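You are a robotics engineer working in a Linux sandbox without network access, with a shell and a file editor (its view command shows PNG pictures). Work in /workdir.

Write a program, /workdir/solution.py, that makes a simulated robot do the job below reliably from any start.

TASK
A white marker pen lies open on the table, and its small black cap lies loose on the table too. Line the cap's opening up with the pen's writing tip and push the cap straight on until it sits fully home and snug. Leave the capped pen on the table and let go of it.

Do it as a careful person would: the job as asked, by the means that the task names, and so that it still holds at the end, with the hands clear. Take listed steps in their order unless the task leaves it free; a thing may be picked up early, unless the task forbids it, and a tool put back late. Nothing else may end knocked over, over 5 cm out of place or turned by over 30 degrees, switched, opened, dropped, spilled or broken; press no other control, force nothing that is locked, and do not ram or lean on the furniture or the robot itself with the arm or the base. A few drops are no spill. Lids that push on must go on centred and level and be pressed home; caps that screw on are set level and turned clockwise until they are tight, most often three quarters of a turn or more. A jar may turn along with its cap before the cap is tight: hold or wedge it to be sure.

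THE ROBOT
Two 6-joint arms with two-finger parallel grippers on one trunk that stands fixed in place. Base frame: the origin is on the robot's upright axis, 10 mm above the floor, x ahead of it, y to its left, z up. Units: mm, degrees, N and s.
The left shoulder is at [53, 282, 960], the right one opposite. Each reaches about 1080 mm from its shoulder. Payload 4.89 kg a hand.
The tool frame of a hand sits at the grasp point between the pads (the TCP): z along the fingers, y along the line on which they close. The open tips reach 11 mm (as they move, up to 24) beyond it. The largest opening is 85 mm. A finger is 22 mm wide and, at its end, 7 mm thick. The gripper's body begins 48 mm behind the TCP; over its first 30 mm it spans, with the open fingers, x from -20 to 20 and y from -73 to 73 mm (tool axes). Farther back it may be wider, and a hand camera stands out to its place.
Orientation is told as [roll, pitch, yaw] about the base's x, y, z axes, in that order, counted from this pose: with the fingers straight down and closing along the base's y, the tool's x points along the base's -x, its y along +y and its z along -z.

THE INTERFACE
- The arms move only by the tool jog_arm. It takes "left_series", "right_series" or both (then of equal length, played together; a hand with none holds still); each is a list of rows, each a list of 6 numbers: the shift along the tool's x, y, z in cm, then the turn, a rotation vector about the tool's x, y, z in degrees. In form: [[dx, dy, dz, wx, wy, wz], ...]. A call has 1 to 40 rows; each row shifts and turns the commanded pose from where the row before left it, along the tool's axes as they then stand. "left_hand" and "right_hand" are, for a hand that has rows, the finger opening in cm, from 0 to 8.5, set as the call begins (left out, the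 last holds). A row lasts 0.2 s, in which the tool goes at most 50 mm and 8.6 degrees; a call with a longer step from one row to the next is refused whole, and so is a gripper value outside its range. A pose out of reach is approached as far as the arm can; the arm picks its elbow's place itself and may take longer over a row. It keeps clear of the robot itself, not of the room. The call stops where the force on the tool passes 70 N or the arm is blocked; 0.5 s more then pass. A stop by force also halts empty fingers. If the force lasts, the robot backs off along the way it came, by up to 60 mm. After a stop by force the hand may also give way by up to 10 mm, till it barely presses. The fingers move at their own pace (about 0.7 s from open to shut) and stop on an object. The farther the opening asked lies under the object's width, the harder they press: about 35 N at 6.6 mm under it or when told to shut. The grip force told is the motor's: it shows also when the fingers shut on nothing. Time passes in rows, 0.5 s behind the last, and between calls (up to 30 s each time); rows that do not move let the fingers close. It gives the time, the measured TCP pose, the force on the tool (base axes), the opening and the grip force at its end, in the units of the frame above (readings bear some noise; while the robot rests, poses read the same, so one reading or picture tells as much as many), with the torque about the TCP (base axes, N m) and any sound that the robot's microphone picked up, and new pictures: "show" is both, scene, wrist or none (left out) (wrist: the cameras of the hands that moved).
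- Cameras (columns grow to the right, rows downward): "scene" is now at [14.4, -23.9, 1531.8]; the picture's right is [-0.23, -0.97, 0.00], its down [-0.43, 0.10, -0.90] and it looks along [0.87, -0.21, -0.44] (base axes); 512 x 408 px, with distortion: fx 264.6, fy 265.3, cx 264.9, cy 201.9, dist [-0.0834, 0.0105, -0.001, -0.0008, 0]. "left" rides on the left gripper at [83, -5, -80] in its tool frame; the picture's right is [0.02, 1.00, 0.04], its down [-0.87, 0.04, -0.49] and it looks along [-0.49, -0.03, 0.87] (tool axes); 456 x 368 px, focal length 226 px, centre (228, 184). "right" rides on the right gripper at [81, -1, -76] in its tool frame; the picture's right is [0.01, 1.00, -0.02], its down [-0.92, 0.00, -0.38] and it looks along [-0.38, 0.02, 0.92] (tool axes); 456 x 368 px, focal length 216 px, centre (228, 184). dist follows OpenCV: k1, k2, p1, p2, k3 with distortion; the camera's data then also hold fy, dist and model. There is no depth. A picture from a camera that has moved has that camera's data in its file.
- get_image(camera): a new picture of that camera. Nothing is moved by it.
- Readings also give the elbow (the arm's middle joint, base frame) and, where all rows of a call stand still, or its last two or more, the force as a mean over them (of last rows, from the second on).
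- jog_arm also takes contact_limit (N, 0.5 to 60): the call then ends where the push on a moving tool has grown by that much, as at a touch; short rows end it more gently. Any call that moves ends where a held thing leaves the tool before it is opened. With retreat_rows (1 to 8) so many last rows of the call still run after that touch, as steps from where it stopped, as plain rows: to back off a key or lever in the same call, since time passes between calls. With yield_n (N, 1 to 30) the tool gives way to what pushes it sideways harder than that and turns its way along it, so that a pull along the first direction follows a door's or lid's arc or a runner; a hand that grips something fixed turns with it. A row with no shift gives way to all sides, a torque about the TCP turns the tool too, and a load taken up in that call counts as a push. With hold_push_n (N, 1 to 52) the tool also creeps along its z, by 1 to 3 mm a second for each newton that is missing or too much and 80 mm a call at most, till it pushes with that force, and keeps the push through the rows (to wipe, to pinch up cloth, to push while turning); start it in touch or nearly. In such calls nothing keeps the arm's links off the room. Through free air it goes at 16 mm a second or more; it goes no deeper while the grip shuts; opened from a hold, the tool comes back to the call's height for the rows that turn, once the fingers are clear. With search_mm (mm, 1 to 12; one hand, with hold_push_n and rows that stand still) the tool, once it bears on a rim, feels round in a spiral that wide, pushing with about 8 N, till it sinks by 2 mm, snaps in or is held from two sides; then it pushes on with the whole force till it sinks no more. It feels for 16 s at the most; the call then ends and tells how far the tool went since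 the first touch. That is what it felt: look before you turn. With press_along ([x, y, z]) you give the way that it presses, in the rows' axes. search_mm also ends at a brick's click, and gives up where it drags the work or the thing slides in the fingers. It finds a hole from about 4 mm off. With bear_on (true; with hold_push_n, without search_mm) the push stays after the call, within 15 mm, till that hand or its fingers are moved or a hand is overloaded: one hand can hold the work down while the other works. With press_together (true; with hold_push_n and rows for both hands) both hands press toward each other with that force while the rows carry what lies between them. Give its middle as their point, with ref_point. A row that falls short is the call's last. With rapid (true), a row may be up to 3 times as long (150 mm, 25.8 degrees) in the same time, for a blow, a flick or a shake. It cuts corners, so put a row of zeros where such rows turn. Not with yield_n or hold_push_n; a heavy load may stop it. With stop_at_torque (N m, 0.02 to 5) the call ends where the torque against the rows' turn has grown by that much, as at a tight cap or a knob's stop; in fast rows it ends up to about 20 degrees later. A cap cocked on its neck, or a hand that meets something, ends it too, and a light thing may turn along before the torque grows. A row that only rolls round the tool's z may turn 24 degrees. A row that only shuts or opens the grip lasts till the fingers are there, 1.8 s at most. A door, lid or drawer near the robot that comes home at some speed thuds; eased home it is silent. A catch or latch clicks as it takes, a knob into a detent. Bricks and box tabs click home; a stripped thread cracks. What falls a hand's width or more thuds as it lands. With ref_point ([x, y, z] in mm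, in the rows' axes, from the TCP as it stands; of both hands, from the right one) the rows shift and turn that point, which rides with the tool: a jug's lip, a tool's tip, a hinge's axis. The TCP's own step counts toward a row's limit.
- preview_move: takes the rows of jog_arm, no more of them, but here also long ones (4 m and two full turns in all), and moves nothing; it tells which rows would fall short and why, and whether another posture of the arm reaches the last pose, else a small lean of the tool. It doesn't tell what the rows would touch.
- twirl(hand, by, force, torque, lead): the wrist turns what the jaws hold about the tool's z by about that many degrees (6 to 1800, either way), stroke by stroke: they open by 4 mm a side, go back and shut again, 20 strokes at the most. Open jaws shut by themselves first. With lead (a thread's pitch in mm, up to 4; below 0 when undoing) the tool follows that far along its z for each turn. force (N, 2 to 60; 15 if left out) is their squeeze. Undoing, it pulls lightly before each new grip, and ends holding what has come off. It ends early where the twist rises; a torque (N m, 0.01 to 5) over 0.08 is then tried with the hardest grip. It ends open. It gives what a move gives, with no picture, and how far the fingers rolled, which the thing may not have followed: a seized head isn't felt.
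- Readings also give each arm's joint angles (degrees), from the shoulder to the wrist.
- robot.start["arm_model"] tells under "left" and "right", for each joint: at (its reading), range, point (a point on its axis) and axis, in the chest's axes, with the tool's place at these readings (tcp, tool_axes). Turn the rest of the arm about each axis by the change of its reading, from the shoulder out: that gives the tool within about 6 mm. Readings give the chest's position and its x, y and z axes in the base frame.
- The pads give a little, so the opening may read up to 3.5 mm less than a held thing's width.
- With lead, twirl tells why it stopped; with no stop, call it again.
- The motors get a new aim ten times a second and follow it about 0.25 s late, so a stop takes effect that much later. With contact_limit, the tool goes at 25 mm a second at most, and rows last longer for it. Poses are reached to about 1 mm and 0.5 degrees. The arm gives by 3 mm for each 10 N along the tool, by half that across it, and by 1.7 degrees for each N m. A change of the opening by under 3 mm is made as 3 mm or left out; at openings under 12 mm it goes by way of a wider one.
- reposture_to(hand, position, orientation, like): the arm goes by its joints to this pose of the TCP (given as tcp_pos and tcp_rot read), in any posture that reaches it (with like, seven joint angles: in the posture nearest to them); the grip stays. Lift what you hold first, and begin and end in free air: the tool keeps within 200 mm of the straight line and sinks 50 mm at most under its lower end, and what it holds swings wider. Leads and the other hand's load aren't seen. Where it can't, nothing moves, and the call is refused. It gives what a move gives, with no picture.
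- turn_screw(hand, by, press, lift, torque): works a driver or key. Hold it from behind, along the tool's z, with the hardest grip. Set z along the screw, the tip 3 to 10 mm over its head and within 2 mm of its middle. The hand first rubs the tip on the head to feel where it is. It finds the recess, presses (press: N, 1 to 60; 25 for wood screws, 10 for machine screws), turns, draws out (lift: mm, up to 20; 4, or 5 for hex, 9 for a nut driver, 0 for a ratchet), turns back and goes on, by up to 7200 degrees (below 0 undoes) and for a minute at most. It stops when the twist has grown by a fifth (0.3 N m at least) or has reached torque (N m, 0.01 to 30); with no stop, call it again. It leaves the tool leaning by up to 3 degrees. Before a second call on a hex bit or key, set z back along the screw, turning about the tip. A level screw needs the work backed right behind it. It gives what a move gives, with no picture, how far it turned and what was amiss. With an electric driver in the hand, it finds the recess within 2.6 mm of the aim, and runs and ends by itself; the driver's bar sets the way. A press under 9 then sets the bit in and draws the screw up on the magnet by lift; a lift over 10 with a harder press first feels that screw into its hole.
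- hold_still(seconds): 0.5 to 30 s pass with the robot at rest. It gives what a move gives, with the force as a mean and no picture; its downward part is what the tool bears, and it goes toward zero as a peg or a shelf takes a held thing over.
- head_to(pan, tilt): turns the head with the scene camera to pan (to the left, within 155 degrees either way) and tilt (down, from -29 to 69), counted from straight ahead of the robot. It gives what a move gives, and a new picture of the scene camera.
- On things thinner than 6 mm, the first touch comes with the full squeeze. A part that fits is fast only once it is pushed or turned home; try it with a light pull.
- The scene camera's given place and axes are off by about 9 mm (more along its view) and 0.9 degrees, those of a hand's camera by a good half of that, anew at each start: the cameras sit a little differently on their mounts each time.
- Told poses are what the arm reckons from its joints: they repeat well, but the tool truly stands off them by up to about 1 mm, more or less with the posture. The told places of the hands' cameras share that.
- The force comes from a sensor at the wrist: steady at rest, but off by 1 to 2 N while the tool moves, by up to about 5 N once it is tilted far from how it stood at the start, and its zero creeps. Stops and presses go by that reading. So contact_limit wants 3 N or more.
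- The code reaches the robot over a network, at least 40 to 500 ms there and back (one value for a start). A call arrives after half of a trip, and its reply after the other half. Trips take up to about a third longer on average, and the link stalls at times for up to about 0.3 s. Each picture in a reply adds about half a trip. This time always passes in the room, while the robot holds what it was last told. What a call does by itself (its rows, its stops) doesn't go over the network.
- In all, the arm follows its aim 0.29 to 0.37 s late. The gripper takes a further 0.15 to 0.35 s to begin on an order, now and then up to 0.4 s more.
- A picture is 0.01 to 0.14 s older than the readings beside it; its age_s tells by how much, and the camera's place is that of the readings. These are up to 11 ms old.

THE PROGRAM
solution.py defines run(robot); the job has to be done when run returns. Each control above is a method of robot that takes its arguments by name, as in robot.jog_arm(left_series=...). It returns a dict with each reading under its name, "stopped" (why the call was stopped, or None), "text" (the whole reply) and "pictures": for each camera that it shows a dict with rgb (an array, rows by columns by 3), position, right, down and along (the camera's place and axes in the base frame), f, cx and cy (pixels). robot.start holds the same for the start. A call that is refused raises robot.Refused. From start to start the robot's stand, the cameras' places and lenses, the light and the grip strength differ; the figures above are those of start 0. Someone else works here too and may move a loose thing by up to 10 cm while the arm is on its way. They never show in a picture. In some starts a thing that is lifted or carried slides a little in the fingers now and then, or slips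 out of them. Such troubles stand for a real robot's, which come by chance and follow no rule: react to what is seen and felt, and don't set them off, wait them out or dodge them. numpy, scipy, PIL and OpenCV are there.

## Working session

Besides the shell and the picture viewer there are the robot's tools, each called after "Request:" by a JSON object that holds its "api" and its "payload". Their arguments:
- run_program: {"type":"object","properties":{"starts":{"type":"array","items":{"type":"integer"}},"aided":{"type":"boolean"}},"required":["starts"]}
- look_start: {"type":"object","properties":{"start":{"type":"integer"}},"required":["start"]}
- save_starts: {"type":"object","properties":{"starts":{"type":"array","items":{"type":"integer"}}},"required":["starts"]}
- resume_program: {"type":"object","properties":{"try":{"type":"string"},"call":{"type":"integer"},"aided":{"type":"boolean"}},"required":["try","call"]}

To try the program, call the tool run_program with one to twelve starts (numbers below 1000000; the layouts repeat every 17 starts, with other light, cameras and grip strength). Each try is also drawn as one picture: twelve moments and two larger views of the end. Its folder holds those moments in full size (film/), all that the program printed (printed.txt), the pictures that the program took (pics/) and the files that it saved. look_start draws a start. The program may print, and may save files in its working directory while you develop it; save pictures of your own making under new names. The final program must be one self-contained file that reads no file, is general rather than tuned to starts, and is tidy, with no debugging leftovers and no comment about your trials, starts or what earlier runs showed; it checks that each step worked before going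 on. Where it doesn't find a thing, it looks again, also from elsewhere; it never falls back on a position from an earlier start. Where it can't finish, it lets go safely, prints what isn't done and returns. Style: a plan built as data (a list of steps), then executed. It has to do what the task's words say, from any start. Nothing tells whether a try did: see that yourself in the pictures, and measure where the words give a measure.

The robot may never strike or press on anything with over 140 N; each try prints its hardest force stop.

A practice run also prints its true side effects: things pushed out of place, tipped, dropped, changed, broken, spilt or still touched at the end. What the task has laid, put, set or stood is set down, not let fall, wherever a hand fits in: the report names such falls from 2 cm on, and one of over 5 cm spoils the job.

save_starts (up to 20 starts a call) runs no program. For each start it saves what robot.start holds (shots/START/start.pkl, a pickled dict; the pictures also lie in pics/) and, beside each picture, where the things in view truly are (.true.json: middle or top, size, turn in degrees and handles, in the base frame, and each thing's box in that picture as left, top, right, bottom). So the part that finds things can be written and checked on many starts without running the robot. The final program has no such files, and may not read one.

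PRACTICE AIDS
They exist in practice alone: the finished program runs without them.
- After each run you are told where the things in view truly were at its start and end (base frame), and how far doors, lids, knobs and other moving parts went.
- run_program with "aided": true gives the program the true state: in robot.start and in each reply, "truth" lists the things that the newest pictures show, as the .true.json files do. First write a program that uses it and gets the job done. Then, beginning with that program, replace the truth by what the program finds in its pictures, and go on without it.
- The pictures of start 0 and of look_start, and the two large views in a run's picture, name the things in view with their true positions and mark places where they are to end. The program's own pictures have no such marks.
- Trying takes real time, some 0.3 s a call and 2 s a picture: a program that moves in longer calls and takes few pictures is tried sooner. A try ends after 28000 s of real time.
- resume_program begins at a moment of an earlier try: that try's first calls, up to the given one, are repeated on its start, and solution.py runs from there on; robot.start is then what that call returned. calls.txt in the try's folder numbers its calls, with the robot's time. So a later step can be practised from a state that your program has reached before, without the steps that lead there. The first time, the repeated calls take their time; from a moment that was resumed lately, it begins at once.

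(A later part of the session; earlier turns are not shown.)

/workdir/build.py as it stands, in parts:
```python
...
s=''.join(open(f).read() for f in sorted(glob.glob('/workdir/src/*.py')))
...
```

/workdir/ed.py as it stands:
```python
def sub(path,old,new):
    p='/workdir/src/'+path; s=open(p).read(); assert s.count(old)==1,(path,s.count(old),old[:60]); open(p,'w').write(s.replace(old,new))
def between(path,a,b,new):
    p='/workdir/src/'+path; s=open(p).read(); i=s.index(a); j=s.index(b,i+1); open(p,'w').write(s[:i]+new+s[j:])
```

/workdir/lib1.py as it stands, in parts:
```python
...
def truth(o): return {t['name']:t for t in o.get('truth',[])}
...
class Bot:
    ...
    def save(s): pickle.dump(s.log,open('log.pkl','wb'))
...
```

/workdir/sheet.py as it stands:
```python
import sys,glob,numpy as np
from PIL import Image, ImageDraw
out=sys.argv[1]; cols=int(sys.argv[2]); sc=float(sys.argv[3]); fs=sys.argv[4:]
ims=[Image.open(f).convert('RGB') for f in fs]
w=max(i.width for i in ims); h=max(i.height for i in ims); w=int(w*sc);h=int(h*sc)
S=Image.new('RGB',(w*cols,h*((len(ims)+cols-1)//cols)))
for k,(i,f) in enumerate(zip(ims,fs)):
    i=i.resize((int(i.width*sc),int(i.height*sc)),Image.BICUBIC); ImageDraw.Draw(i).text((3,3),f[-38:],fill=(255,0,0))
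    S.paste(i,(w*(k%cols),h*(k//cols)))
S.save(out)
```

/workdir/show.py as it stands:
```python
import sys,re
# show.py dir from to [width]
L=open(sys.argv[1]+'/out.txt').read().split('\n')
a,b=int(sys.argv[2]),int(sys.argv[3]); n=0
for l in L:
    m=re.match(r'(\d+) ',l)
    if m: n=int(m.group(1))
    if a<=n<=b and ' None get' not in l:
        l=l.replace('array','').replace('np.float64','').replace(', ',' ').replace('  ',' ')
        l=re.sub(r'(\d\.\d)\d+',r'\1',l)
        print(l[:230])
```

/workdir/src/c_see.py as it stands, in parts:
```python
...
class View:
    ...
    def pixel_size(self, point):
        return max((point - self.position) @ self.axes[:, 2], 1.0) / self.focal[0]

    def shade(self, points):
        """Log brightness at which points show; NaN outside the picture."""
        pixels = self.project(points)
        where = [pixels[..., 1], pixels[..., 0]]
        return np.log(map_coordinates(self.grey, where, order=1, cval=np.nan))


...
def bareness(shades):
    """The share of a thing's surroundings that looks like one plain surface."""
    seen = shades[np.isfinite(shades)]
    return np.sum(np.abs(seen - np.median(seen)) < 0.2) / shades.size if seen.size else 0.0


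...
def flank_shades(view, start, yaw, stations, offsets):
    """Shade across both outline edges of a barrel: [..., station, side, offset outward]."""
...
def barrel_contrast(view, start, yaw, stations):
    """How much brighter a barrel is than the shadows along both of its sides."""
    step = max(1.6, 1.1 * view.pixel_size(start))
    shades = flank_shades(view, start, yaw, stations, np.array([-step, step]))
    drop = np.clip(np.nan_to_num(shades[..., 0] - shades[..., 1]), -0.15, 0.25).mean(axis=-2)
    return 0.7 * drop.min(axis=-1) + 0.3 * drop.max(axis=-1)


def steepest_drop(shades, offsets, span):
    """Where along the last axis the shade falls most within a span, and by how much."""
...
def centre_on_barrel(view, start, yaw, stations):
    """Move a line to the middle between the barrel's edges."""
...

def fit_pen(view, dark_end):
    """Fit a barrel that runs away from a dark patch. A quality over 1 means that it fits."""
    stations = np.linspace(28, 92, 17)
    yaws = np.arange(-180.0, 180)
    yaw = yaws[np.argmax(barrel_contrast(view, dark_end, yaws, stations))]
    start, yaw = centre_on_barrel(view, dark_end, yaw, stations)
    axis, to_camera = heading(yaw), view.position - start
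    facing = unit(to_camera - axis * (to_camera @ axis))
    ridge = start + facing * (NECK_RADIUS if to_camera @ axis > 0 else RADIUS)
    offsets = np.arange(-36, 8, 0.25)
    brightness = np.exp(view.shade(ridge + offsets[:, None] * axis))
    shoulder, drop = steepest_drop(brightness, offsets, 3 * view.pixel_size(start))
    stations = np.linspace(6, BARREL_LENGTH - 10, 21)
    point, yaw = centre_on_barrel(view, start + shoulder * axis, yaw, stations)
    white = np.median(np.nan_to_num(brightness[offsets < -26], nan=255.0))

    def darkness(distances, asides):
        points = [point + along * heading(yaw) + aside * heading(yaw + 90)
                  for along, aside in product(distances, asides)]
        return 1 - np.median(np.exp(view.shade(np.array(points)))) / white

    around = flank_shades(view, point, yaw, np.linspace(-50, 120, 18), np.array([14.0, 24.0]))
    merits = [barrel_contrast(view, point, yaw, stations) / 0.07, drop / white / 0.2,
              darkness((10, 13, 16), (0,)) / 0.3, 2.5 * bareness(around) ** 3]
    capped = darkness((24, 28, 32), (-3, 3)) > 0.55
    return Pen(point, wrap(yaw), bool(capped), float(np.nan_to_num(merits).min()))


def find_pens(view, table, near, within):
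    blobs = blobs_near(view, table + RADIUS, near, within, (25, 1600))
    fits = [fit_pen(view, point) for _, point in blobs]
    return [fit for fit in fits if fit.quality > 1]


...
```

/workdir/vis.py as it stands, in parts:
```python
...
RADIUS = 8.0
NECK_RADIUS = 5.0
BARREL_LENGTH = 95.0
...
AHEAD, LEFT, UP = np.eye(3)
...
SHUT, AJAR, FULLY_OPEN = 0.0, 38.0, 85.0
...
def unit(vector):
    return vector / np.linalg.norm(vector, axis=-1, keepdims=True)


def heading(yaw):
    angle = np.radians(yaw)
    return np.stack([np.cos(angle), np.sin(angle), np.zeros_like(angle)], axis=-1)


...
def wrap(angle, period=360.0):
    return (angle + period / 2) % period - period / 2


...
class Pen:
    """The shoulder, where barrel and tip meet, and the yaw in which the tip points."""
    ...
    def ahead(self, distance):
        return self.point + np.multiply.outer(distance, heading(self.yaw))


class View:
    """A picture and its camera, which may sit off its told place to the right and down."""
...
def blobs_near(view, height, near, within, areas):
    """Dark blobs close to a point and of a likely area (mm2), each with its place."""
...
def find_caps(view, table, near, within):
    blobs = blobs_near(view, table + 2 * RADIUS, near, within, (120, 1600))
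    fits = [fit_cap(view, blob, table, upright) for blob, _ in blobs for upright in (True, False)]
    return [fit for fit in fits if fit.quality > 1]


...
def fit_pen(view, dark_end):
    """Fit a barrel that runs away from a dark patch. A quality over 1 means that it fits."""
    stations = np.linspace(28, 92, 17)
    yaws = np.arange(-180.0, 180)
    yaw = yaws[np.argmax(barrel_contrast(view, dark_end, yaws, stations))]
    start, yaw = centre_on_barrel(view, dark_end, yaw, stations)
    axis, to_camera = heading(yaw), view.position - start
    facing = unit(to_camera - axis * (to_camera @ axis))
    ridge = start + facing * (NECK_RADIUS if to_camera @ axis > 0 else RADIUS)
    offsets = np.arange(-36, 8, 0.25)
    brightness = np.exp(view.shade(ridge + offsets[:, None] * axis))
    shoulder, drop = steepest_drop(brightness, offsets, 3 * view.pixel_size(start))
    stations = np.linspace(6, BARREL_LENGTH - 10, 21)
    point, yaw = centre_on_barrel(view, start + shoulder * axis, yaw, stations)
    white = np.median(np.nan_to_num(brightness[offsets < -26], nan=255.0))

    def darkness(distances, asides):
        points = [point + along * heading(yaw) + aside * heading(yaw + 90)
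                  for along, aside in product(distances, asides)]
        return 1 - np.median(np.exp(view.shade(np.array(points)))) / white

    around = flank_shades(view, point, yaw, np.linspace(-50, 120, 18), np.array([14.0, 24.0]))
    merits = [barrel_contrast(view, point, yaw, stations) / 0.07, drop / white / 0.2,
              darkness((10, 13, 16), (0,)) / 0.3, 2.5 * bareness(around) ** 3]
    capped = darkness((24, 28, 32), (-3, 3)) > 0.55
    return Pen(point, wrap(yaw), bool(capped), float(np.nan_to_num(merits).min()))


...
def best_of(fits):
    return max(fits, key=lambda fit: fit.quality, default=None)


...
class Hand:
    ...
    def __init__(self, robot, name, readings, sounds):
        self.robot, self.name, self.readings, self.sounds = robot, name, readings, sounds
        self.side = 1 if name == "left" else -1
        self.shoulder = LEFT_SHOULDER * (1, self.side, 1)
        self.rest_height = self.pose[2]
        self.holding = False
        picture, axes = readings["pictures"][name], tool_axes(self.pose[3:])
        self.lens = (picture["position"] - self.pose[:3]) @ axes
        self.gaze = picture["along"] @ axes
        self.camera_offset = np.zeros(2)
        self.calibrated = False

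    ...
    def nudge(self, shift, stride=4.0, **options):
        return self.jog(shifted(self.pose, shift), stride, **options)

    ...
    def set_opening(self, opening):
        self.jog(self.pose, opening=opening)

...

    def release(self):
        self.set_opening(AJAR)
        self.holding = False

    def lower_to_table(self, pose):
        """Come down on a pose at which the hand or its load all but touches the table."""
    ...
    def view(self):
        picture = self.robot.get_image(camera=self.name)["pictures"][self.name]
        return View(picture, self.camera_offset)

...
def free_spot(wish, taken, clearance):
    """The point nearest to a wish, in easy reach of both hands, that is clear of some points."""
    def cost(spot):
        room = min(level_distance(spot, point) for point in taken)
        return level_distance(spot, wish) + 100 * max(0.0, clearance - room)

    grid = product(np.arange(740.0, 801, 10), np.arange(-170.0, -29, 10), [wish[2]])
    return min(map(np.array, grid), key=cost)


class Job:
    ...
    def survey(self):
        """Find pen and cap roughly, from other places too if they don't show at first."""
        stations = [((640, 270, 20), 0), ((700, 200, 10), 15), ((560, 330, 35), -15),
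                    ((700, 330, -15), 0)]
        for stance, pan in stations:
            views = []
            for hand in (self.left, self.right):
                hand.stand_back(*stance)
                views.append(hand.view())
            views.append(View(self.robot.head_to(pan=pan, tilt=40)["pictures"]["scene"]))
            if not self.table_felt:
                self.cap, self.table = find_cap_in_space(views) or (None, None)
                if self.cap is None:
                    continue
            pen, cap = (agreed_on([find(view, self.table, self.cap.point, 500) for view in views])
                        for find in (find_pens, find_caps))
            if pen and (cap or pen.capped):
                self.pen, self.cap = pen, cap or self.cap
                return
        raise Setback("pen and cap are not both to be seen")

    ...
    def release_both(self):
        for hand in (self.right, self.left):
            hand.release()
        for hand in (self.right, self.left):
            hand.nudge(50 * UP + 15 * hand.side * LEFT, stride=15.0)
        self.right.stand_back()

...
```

```bash
cd /workdir && cat > chk.py <<'EOF'
import pickle,glob,sys,numpy as np
from lib1 import truth
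for d in sorted(sum((glob.glob(g) for g in sys.argv[1:]),[])):
    L=pickle.load(open(d+'/log.pkl','rb'))
    T=[(o['tag'],truth(o)) for o in L]; D=[np.linalg.norm(np.subtract(t['marker pen']['centre'],t['marker cap']['centre'])) for g,t in T if len(t)==2 and g=='put_pen_back']
    P=[t['marker pen']['centre'] for g,t in T[-6:]]
    F=max((np.linalg.norm(o[h+'_force']),o['tag']) for o in L for h in('left','right') if h+'_force' in o)
    F2=max((np.linalg.norm(o[h+'_force']),o['tag']) for o in L for h in('left','right') if h+'_force' in o and not o['tag'].startswith('press'))
    odd={(o['tag'],l[:70]) for o in L[1:] for l in o['text'].split('\n') if not l.startswith(('left_','right_','chest','head ','time','left joints','right joints','taken','heard: snap')) and 'by as much' not in l}
    print(d[5:],'D %.1f'%np.mean(D[-12:]) if D else '-','drift',np.ptp(P,axis=0)[:2],'F %.0f'%F[0],'other %.0f'%F2[0],F2[1],odd or '')
EOF
python chk.py 'runs/01[23]*'; python t5.py 'runs/013*' | cut -c1-200
```

```text
012_start12 D 53.9 drift [0. 0.] F 12 other 3 lay_cap 
012_start13 D 53.3 drift [0. 0.] F 38 other 3 lay_cap 
012_start15 D 53.8 drift [0. 0.] F 46 other 4 put_pen_back 
012_start16 D 53.9 drift [0. 0.] F 3 other 3 lay_cap 
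012_start17 D 53.4 drift [0. 0.] F 16 other 3 put_pen_back 
012_start18 D 54.0 drift [0. 0.] F 41 other 4 put_pen_back {('press_from_ends', 'stopped in row 6 (left hand): the held thing left the tool; the comman')}
012_start19 D 53.3 drift [0. 0.] F 20 other 3 lay_pen {('examine_pen', 'left hand out of reach, approached as far as the arm can: row 11 (row '), ('examine_pen', 'left hand out of reach, approached as far as the arm can: row 16 (row ')}
012_start20 D 53.5 drift [0. 0.] F 14 other 3 put_pen_back {('turn_opening_left', 'right hand out of reach, approached as far as the arm can: row 16 (row')}
012_start21 - drift [0. 1.] F 5 other 5 turn_opening_left 
012_start22 D 54.1 drift [0. 0.] F 22 other 4 put_pen_back 
012_start4 D 53.5 drift [0. 0.] F 45 other 3 put_pen_back 
012_start9 D 53.4 drift [0. 0.] F 27 other 4 put_pen_back 
013_start100 D 53.9 drift [0. 0.] F 36 other 4 lay_cap 
013_start101 D 53.2 drift [0. 0.] F 33 other 6 lay_cap 
013_start102 D 53.8 drift [0. 0.] F 20 other 5 lay_cap 
013_start103 D 53.5 drift [0. 0.] F 41 other 5 lay_cap {('press_from_ends', 'stopped in row 4 (left hand): the held thing left the tool; the comman')}
013_start104 D 53.8 drift [0. 0.] F 11 other 3 lay_cap 
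013_start105 D 53.4 drift [0. 0.] F 27 other 3 lay_cap {('turn_opening_left', 'right hand out of reach, approached as far as the arm can: row 17 (row')}
013_start106 D 53.5 drift [0. 0.] F 24 other 5 lay_cap 
013_start107 D 54.1 drift [0. 0.] F 15 other 3 put_pen_back {('lay_cap', 'right hand out of reach, approached as far as the arm can: row 1 (row '), ('lay_cap', 'right hand out of reach, approached as far as the arm can: row 3 (row '), ('turn_opening_left', 'right hand out of reach, approached as far as the arm can: row 16 (row'), ('lay_cap', 'right hand out of reach, approached as far as the arm can: row 13 (row')}
013_start108 D 53.8 drift [0. 0.] F 31 other 3 lay_cap 
013_start109 D 53.4 drift [0. 0.] F 59 other 11 tug_at_cap 
013_start110 D 54.0 drift [0. 0.] F 23 other 3 feel_table 
013_start111 D 53.5 drift [0. 0.] F 19 other 5 lay_cap 
end diff [-2.1 -2.7 -2.8 -2.6 -2.9 -2.5 -2.2 -2.3 -1.9 -2.1 -1.6  2.   3.3  2.7  2.2  2.7  2.1  2.6  2.3]
('cap', 'examine_capr') 83 q low [0.  2.4 2.4 2.6 2.8] med 4.9 false [1.6 1.7 2.5] flagwrong 0 err [1.6 1.8 2. ] [('013_start101', 24), ('013_start101', 32)]
('cap', 'hold_capr') 17 q low [1.  1.1 1.3 2.2 2.4] med 3.1 false [0.6 0.6 0.6] flagwrong 0 err [1.2 1.4 2. ] [('013_start102', 81), ('013_start101', 117)]
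('cap', 'lay_capr') 12 q low [2.2 2.8 3.  3.  3.2] med 3.6 false [0.5 0.6 0.6] flagwrong 0 err [1.2 1.3 1.8] [('013_start107', 73), ('013_start101', 50)]
('cap', 'surveyl') 27 q low [0.  0.  0.6 0.9 1.1] med 3.5 false [0.8 1.  1.5] flagwrong 0 err [ 8.  10.6 12.6] [('013_start106', 7), ('013_start106', 56)]
('cap', 'surveyr') 27 q low [2.1 2.2 2.8 2.9 2.9] med 4.5 false [0.9 1.  1.3] flagwrong 6 err [5.2 7.2 8.2] [('013_start102', 141), ('013_start100', 52)]
('cap', 'surveys') 27 q low [1.1 2.4 2.5 3.  3. ] med 4.3 false [1.8 2.1 4.2] flagwrong 7 err [20.1 24.5 26.7] [('013_start102', 142), ('013_start105', 107)]
('pen', 'examine_penl') 73 q low [0.  1.4 1.6 1.6 1.8] med 2.3 false [1.  1.  2.3] flagwrong 0 err [1.1 1.2 1.7] [('013_start108', 80), ('013_start111', 13)]
('pen', 'lay_penl') 32 q low [0.  1.8 1.8 1.9 2. ] med 2.3 false [1.  1.2 2.3] flagwrong 0 err [2.  2.  2.1] [('013_start108', 90), ('013_start102', 73)]
('pen', 'press_from_endsl') 2 q low [2.5 2.5] med 2.5 false [0.3 0.6] flagwrong 0 err [0.2 0.6] [('013_start103', 153), ('013_start109', 121)]
('pen', 'put_pen_backl') 25 q low [1.9 2.1 2.2 2.3 2.3] med 2.5 false [0.6 0.7 0.8] flagwrong 0 err [1.4 1.5 1.7] [('013_start111', 170), ('013_start100', 167)]
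('pen', 'surveyl') 27 q low [-1.2  0.   0.8  1.   1. ] med 2.1 false [1.3 1.5 2.2] flagwrong 0 err [6.5 6.8 9. ] [('013_start102', 139), ('013_start108', 75)]
('pen', 'surveyr') 27 q low [0.  0.9 0.9 1.  1. ] med 2.4 false [1.1 1.3 2.4] flagwrong 0 err [7.8 8.4 8.5] [('013_start108', 77), ('013_start106', 4)]
('pen', 'surveys') 27 q low [0. 0. 0. 0. 0.] med 1.5 false [1.  1.5 2.5] flagwrong 0 err [19.  25.3 26.2] [('013_start100', 53), ('013_start103', 5)]
```

```bash
cd /workdir && python show.py runs/013_start106 0 16 | cut -c1-200 | tail -8; grep -B3 -A3 "held thing" runs/013_start103/out.txt | sed 's/, / /g' | cut -c1-130; cat > t7.py <<'EOF'
import pickle,sys
from vis import *
import vis,inspect
from lib1 import truth
from PIL import Image
np.set_printoptions(precision=2,suppress=True,linewidth=200)
exec(inspect.getsource(vis.fit_pen).replace('    return Pen(','    global M; M=merits\n    return Pen('))
tiles=[]
for d,i in (('013_start106',2),('013_start106',4),('013_start106',5),('013_start106',7),('013_start106',9),('013_start102',139),('013_start102',141),('011_start7',4),('013_start111',13),('013_start101',24)):
    L=pickle.load(open(f'runs/{d}/log.pkl','rb')); o=L[i]; (k,p),=o['pictures'].items(); v=View(p); T=truth(o); pc=np.array(T['marker pen']['centre']); c=np.array(T['marker cap']['centre'])
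    out=[]
    for b,pt in blobs_near(v,pc[2],pc,100,(25,1600)):
        f=fit_pen(v,pt); out.append((f.quality,np.array(M),f.ahead(-33.5)-pc))
    cap=best_of(find_caps(v,pc[2]-8,c,100))
    print(d,i,k,max(out,key=lambda x:x[0],default=None),cap and cap.point-c)
    Image.fromarray(np.uint8(p['rgb'])).save(f'my/u{len(tiles)}.png'); tiles.append(0)
EOF
python t7.py; python sheet.py my/s6.png 3 1 my/u0.png my/u1.png my/u3.png my/u5.png my/u7.png my/u8.png
```

```text
8 13.3 jog r [700.7 -199.8 1074.2] [0.0 -27.7 9.8] F [-0.2 1.8 -1.0] g 85.2 0.1  pen [862 -24 808] y-97 t90 cap [787 -206 820] y-159 t0 D197.2
10 14.7 hea r [700.6 -199.9 1074.2] [0.0 -27.7 9.8] F [-0.1 1.7 -1.0] g 85.2 0.0  pen [862 -24 808] y-97 t90 cap [787 -206 820] y-159 t0 D197.2
11 19.8 jog l [559.9 329.8 1087.1] [-0.2 -28.1 -34.8] F [0.2 -0.1 0.6] g 85.2 0.0  pen [862 -24 808] y-97 t90 cap [787 -206 820] y-159 t0 D197.2
13 22.3 jog r [559.7 -330.3 1073.2] [-0.2 -28.3 35.1] F [-1.6 2.2 -0.3] g 85.2 0.0  pen [862 -24 808] y-97 t90 cap [787 -206 820] y-159 t0 D197.2
15 23.9 hea r [559.7 -330.3 1073.5] [-0.2 -28.3 35.1] F [-1.3 2.3 -0.4] g 85.2 0.1  pen [862 -24 808] y-97 t90 cap [787 -206 820] y-159 t0 D197.2
  -> 799.3 Pen(point=([911.3 -33.3 807.4]) yaw=(-6.2) capped=False quality=1.0) Cap(point=([ 779.4 -214.6 819.4]) yaw=(-73.1) upright=True quality=(3.2)) [0. 0.] [0. 0.] False
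== feel the table's height
16 36.5 jog r [686.8 -220.4 968.1] [-0.1 -21.5 17.1] F [0.0 2.1 -0.2] g 0.0 32.8 L pen [862 -24 808] y-97 t90 cap [787 -206 820] y-159 t0 D197.2
196 382.8 jog l [779.6 -12.7 825.1] [-7.8 -0.2 0.3] F [-0.9 11.0 2.0] g 86.0 2.2   pen [780 -33 814] y1 t90 cap [780 -86 814] y180
197 384.5 jog r [778.5 -124.1 834.6] [-0.1 -14.7 90.0] F [1.6 -4.8 -0.5] g 0.0 33.2   pen [779 -35 814] y1 t90 cap [779 -88 814] y
198 386.2 jog r [779.0 -126.1 835.9] [0.0 -14.8 90.0] F [0.8 -1.8 -2.8] g 0.0 32.8   pen [779 -36 814] y-1 t90 cap [779 -90 815] y
199 387.6 jog r [778.5 -124.9 881.9] [-0.1 -15.0 90.0] F [0.3 0.6 -1.1] g 0.0 34.2  ['stopped in row 4 (left hand): the held thing
200 389.2 jog l [778.9 -13.2 827.9] [-7.8 -0.2 0.2] F [-0.2 0.4 -0.3] g 85.3 0.0   pen [779 -38 814] y0 t90 cap [779 -92 814] y-18
201 391.2 jog l [778.8 -12.8 878.3] [-7.8 -0.2 0.2] F [-0.5 0.0 -0.6] g 85.3 0.0   pen [779 -38 814] y0 t90 cap [779 -92 814] y-18
202 394.7 jog r [639.3 -270.5 1119.6] [-0.2 -28.2 20.3] F [-1.7 0.4 -0.8] g 85.3 0.1   pen [779 -38 814] y0 t90 cap [779 -92 814] 
013_start106 2 left (1.011427402496338, array([1.01, 4.23, 2.71, 2.5 ]), array([-5.77, -7.54,  0.  ])) [ -8.61 -10.3    0.  ]
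013_start106 4 right (0.8878605961799622, array([0.96, 3.15, 0.89, 2.5 ]), array([-15.09,  -1.01,   0.  ])) [ -4.28   2.26 -12.  ]
013_start106 5 scene (0.7136477828025818, array([1.54, 2.11, 0.71, 2.5 ]), array([18.85, -5.21,  0.  ])) [ 29.86 -15.19 -12.  ]
013_start106 7 left (1.7462660074234009, array([1.75, 3.7 , 2.65, 2.5 ]), array([-5.86, -7.4 ,  0.  ])) None
013_start106 9 right (1.841491937637329, array([1.84, 4.07, 2.66, 2.5 ]), array([-15.1 ,   0.07,   0.  ])) [-14.19   0.58   0.  ]
013_start102 139 left (-1.2791037559509277, array([ 3.57,  5.65, -1.28,  2.5 ]), array([  8.7 , -14.26,   0.  ])) None
013_start102 141 right (2.3847522735595703, array([3.57, 3.12, 2.38, 2.5 ]), array([9.54, 0.4 , 0.  ])) [ 6.82 -1.39  0.  ]
011_start7 4 right (0.9348956346511841, array([2.13, 2.2 , 0.93, 2.5 ]), array([1.53, 3.05, 0.  ])) [ 1.97 -0.63  0.  ]
013_start111 13 left (1.4467592592592595, array([3.57, 4.34, 2.58, 1.45]), array([-1.06,  6.02,  0.  ])) None
013_start101 24 right (0.5325346686385459, array([1.12, 4.01, 2.33, 0.53]), array([-21.02,  29.3 ,   0.  ])) [19.76 -1.26  0.  ]
```

View /workdir/my/s6.png

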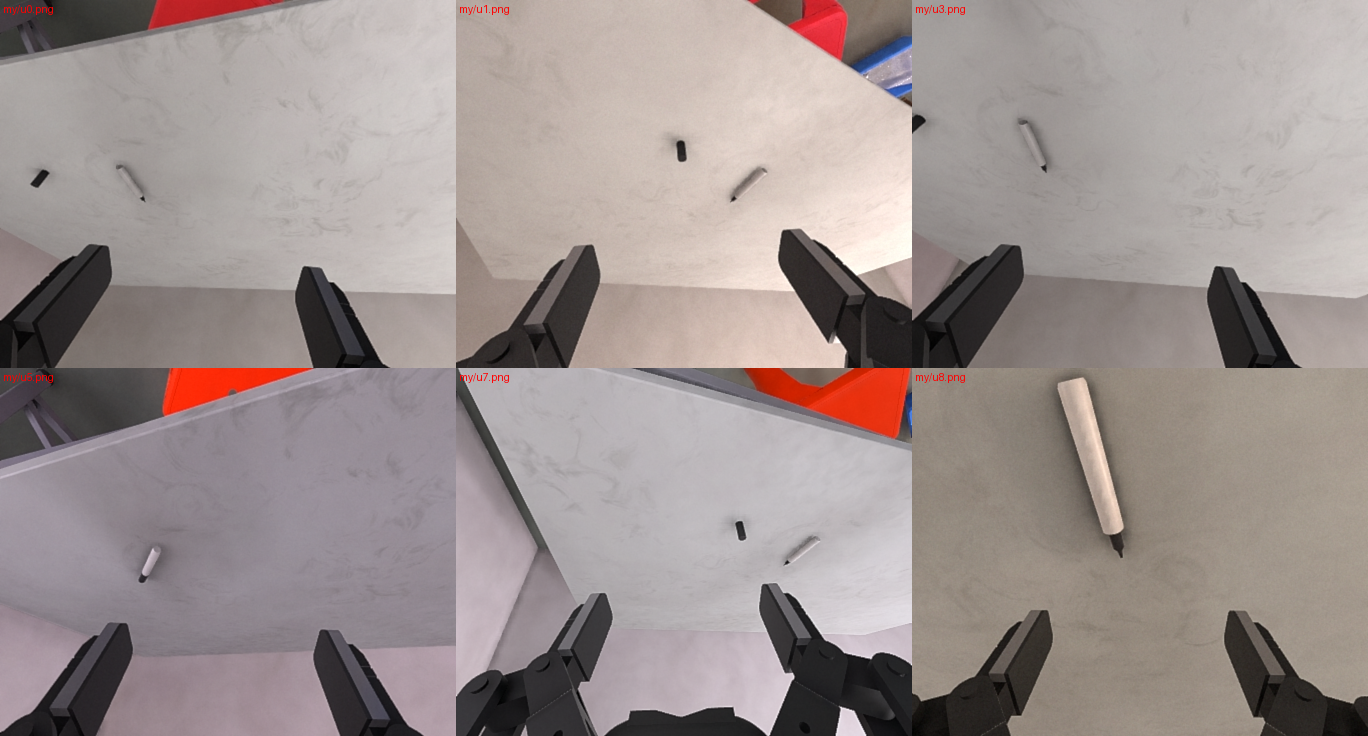

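```bash
cd /workdir && python - <<'EOF'
from ed import *
between('c_see.py','def fit_pen','def find_pens','''def fit_pen(view, dark_end):
    """Fit a barrel that runs away from a dark patch. A quality over 1 means that it fits."""
    stations = np.linspace(28, 92, 17)
    yaws = np.arange(-180.0, 180)
    yaw = yaws[np.argmax(barrel_contrast(view, dark_end, yaws, stations))]
    start, yaw = centre_on_barrel(view, dark_end, yaw, stations)

    axis, to_camera = heading(yaw), view.position - start
    facing = unit(to_camera - axis * (to_camera @ axis))
    ridge = start + facing * (NECK_RADIUS if to_camera @ axis > 0 else RADIUS)
    offsets = np.arange(-50, 8, 0.25)
    brightness = np.exp(view.shade(ridge + offsets[:, None] * axis))
    white = np.median(brightness[offsets < -38])
    shoulder, drop = steepest_drop(brightness, offsets, 3 * view.pixel_size(start))
    stations = np.linspace(6, BARREL_LENGTH - 10, 21)
    point, yaw = centre_on_barrel(view, start + shoulder * axis, yaw, stations)

    def darkness(distances, percentile):
        points = [point + along * heading(yaw) + aside * heading(yaw + 90)
                  for along, aside in product(distances, (-3, 0, 3))]
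        return 1 - np.exp(np.percentile(view.shade(np.array(points)), percentile)) / white

    around = flank_shades(view, point, yaw, np.linspace(-50, 110, 17), np.array([14.0, 24.0]))
    merits = [barrel_contrast(view, point, yaw, stations) / 0.06, drop / white / 0.2,
              darkness((10, 13, 16), 25) / 0.3, 2.5 * bareness(around) ** 3]
    capped = darkness((26, 30, 34), 60) > 0.5
    return Pen(point, wrap(yaw), bool(capped), float(np.nan_to_num(merits).min()))


''')
sub('e_job.py','''        for stance, pan in stations:
            views = []
''','''        views = []
        for stance, pan in stations:
''')
sub('e_job.py','np.arange(740.0, 801, 10)','np.arange(740.0, 781, 10)')
sub('d_hand.py','''    def release(self):
        self.set_opening(AJAR)
''','''    def release(self):
        """Open a little at first, so that the fingers keep the thing from rolling off."""
        self.set_opening(2 * RADIUS + 5)
        self.set_opening(AJAR)
''')
sub('e_job.py','''        for hand in (self.right, self.left):
            hand.nudge(3 * UP + 3 * hand.side * LEFT)
            hand.nudge(50 * UP, stride=15.0)
''','''        self.right.nudge(20 * axis)
        self.left.nudge(5 * UP - 3 * axis)
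        for hand in (self.right, self.left):
            hand.nudge(50 * UP, stride=15.0)
''')
EOF
python build.py dev_tail.py
python t5.py 'runs/01[123]*' | grep "'pen'" | cut -c1-220
cat > t8.py <<'EOF'
import pickle,glob,sys
from multiprocessing import Pool
from vis import *
def one(d):
    L=pickle.load(open(d+'/log.pkl','rb')); out=[]
    for tag,k,find in(('examine_pen','left',find_pens),('examine_cap','right',find_caps)):
        O=[o for o in L if o['tag']==tag and o['call']=='get_image' and not o['offs'][k].any()][-4:]
        E=[];V=[]
        for o in O:
            v=View(o['pictures'][k]); t=best_of(find(v,o['table'],v.position+190*v.axes[:,2],60))
            if t: a=v.axes[:2,:2].T; E.append(np.hstack([a,-np.eye(2)])); V.append(a@t.point[:2])
        E=np.vstack(E);V=np.hstack(V); s=np.linalg.lstsq(E,V,rcond=None)[0]
        out+=[len(V)/2,np.abs(E@s-V).max(),np.linalg.norm(s[2:])]
    return out
if __name__=='__main__':
    R=np.array(Pool(6).map(one,sorted(sum((glob.glob(g) for g in sys.argv[1:]),[])))); print(len(R),R.min(0).round(2),R.max(0).round(2))
EOF
python t8.py 'runs/01[123]*'
```

```text
('pen', 'examine_penl') 214 q low [0.  1.5 1.6 1.7 1.7] med 2.5 false [1.3 1.3 2.5] flagwrong 0 err [1.2 1.3 1.7] [('013_start108', 80), ('011_start2', 13)]
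('pen', 'lay_penl') 88 q low [0.  1.8 2.  2.3 2.3] med 2.5 false [1.2 1.3 2.5] flagwrong 0 err [2.1 2.1 2.6] [('013_start108', 90), ('012_start15', 55)]
('pen', 'press_from_endsl') 14 q low [2.5 2.5 2.5 2.5 2.5] med 2.5 false [0.5 0.5 0.7] flagwrong 0 err [0.8 1.2 2.2] [('012_start4', 100), ('011_start15', 146)]
('pen', 'put_pen_backl') 69 q low [2.  2.  2.3 2.3 2.3] med 2.5 false [0.7 0.8 0.9] flagwrong 0 err [1.9 2.1 2.3] [('011_start15', 350), ('012_start15', 176)]
('pen', 'surveyl') 65 q low [0.  1.1 1.1 1.2 1.2] med 2.2 false [2.  2.  2.5] flagwrong 0 err [8.7 8.8 9. ] [('013_start108', 75), ('013_start110', 105)]
('pen', 'surveyr') 65 q low [0.  1.1 1.1 1.1 1.2] med 2.5 false [1.4 1.5 2.4] flagwrong 0 err [7.8 8.2 8.5] [('013_start108', 77), ('013_start106', 14)]
('pen', 'surveys') 65 q low [0. 0. 0. 0. 0.] med 1.3 false [2.3 2.3 2.5] flagwrong 0 err [25.3 26.2 34.5] [('011_start10', 5), ('011_start15', 5)]
36 [4.   0.06 0.58 4.   0.08 0.39] [ 4.    0.35  8.21  4.    0.31 11.41]
```

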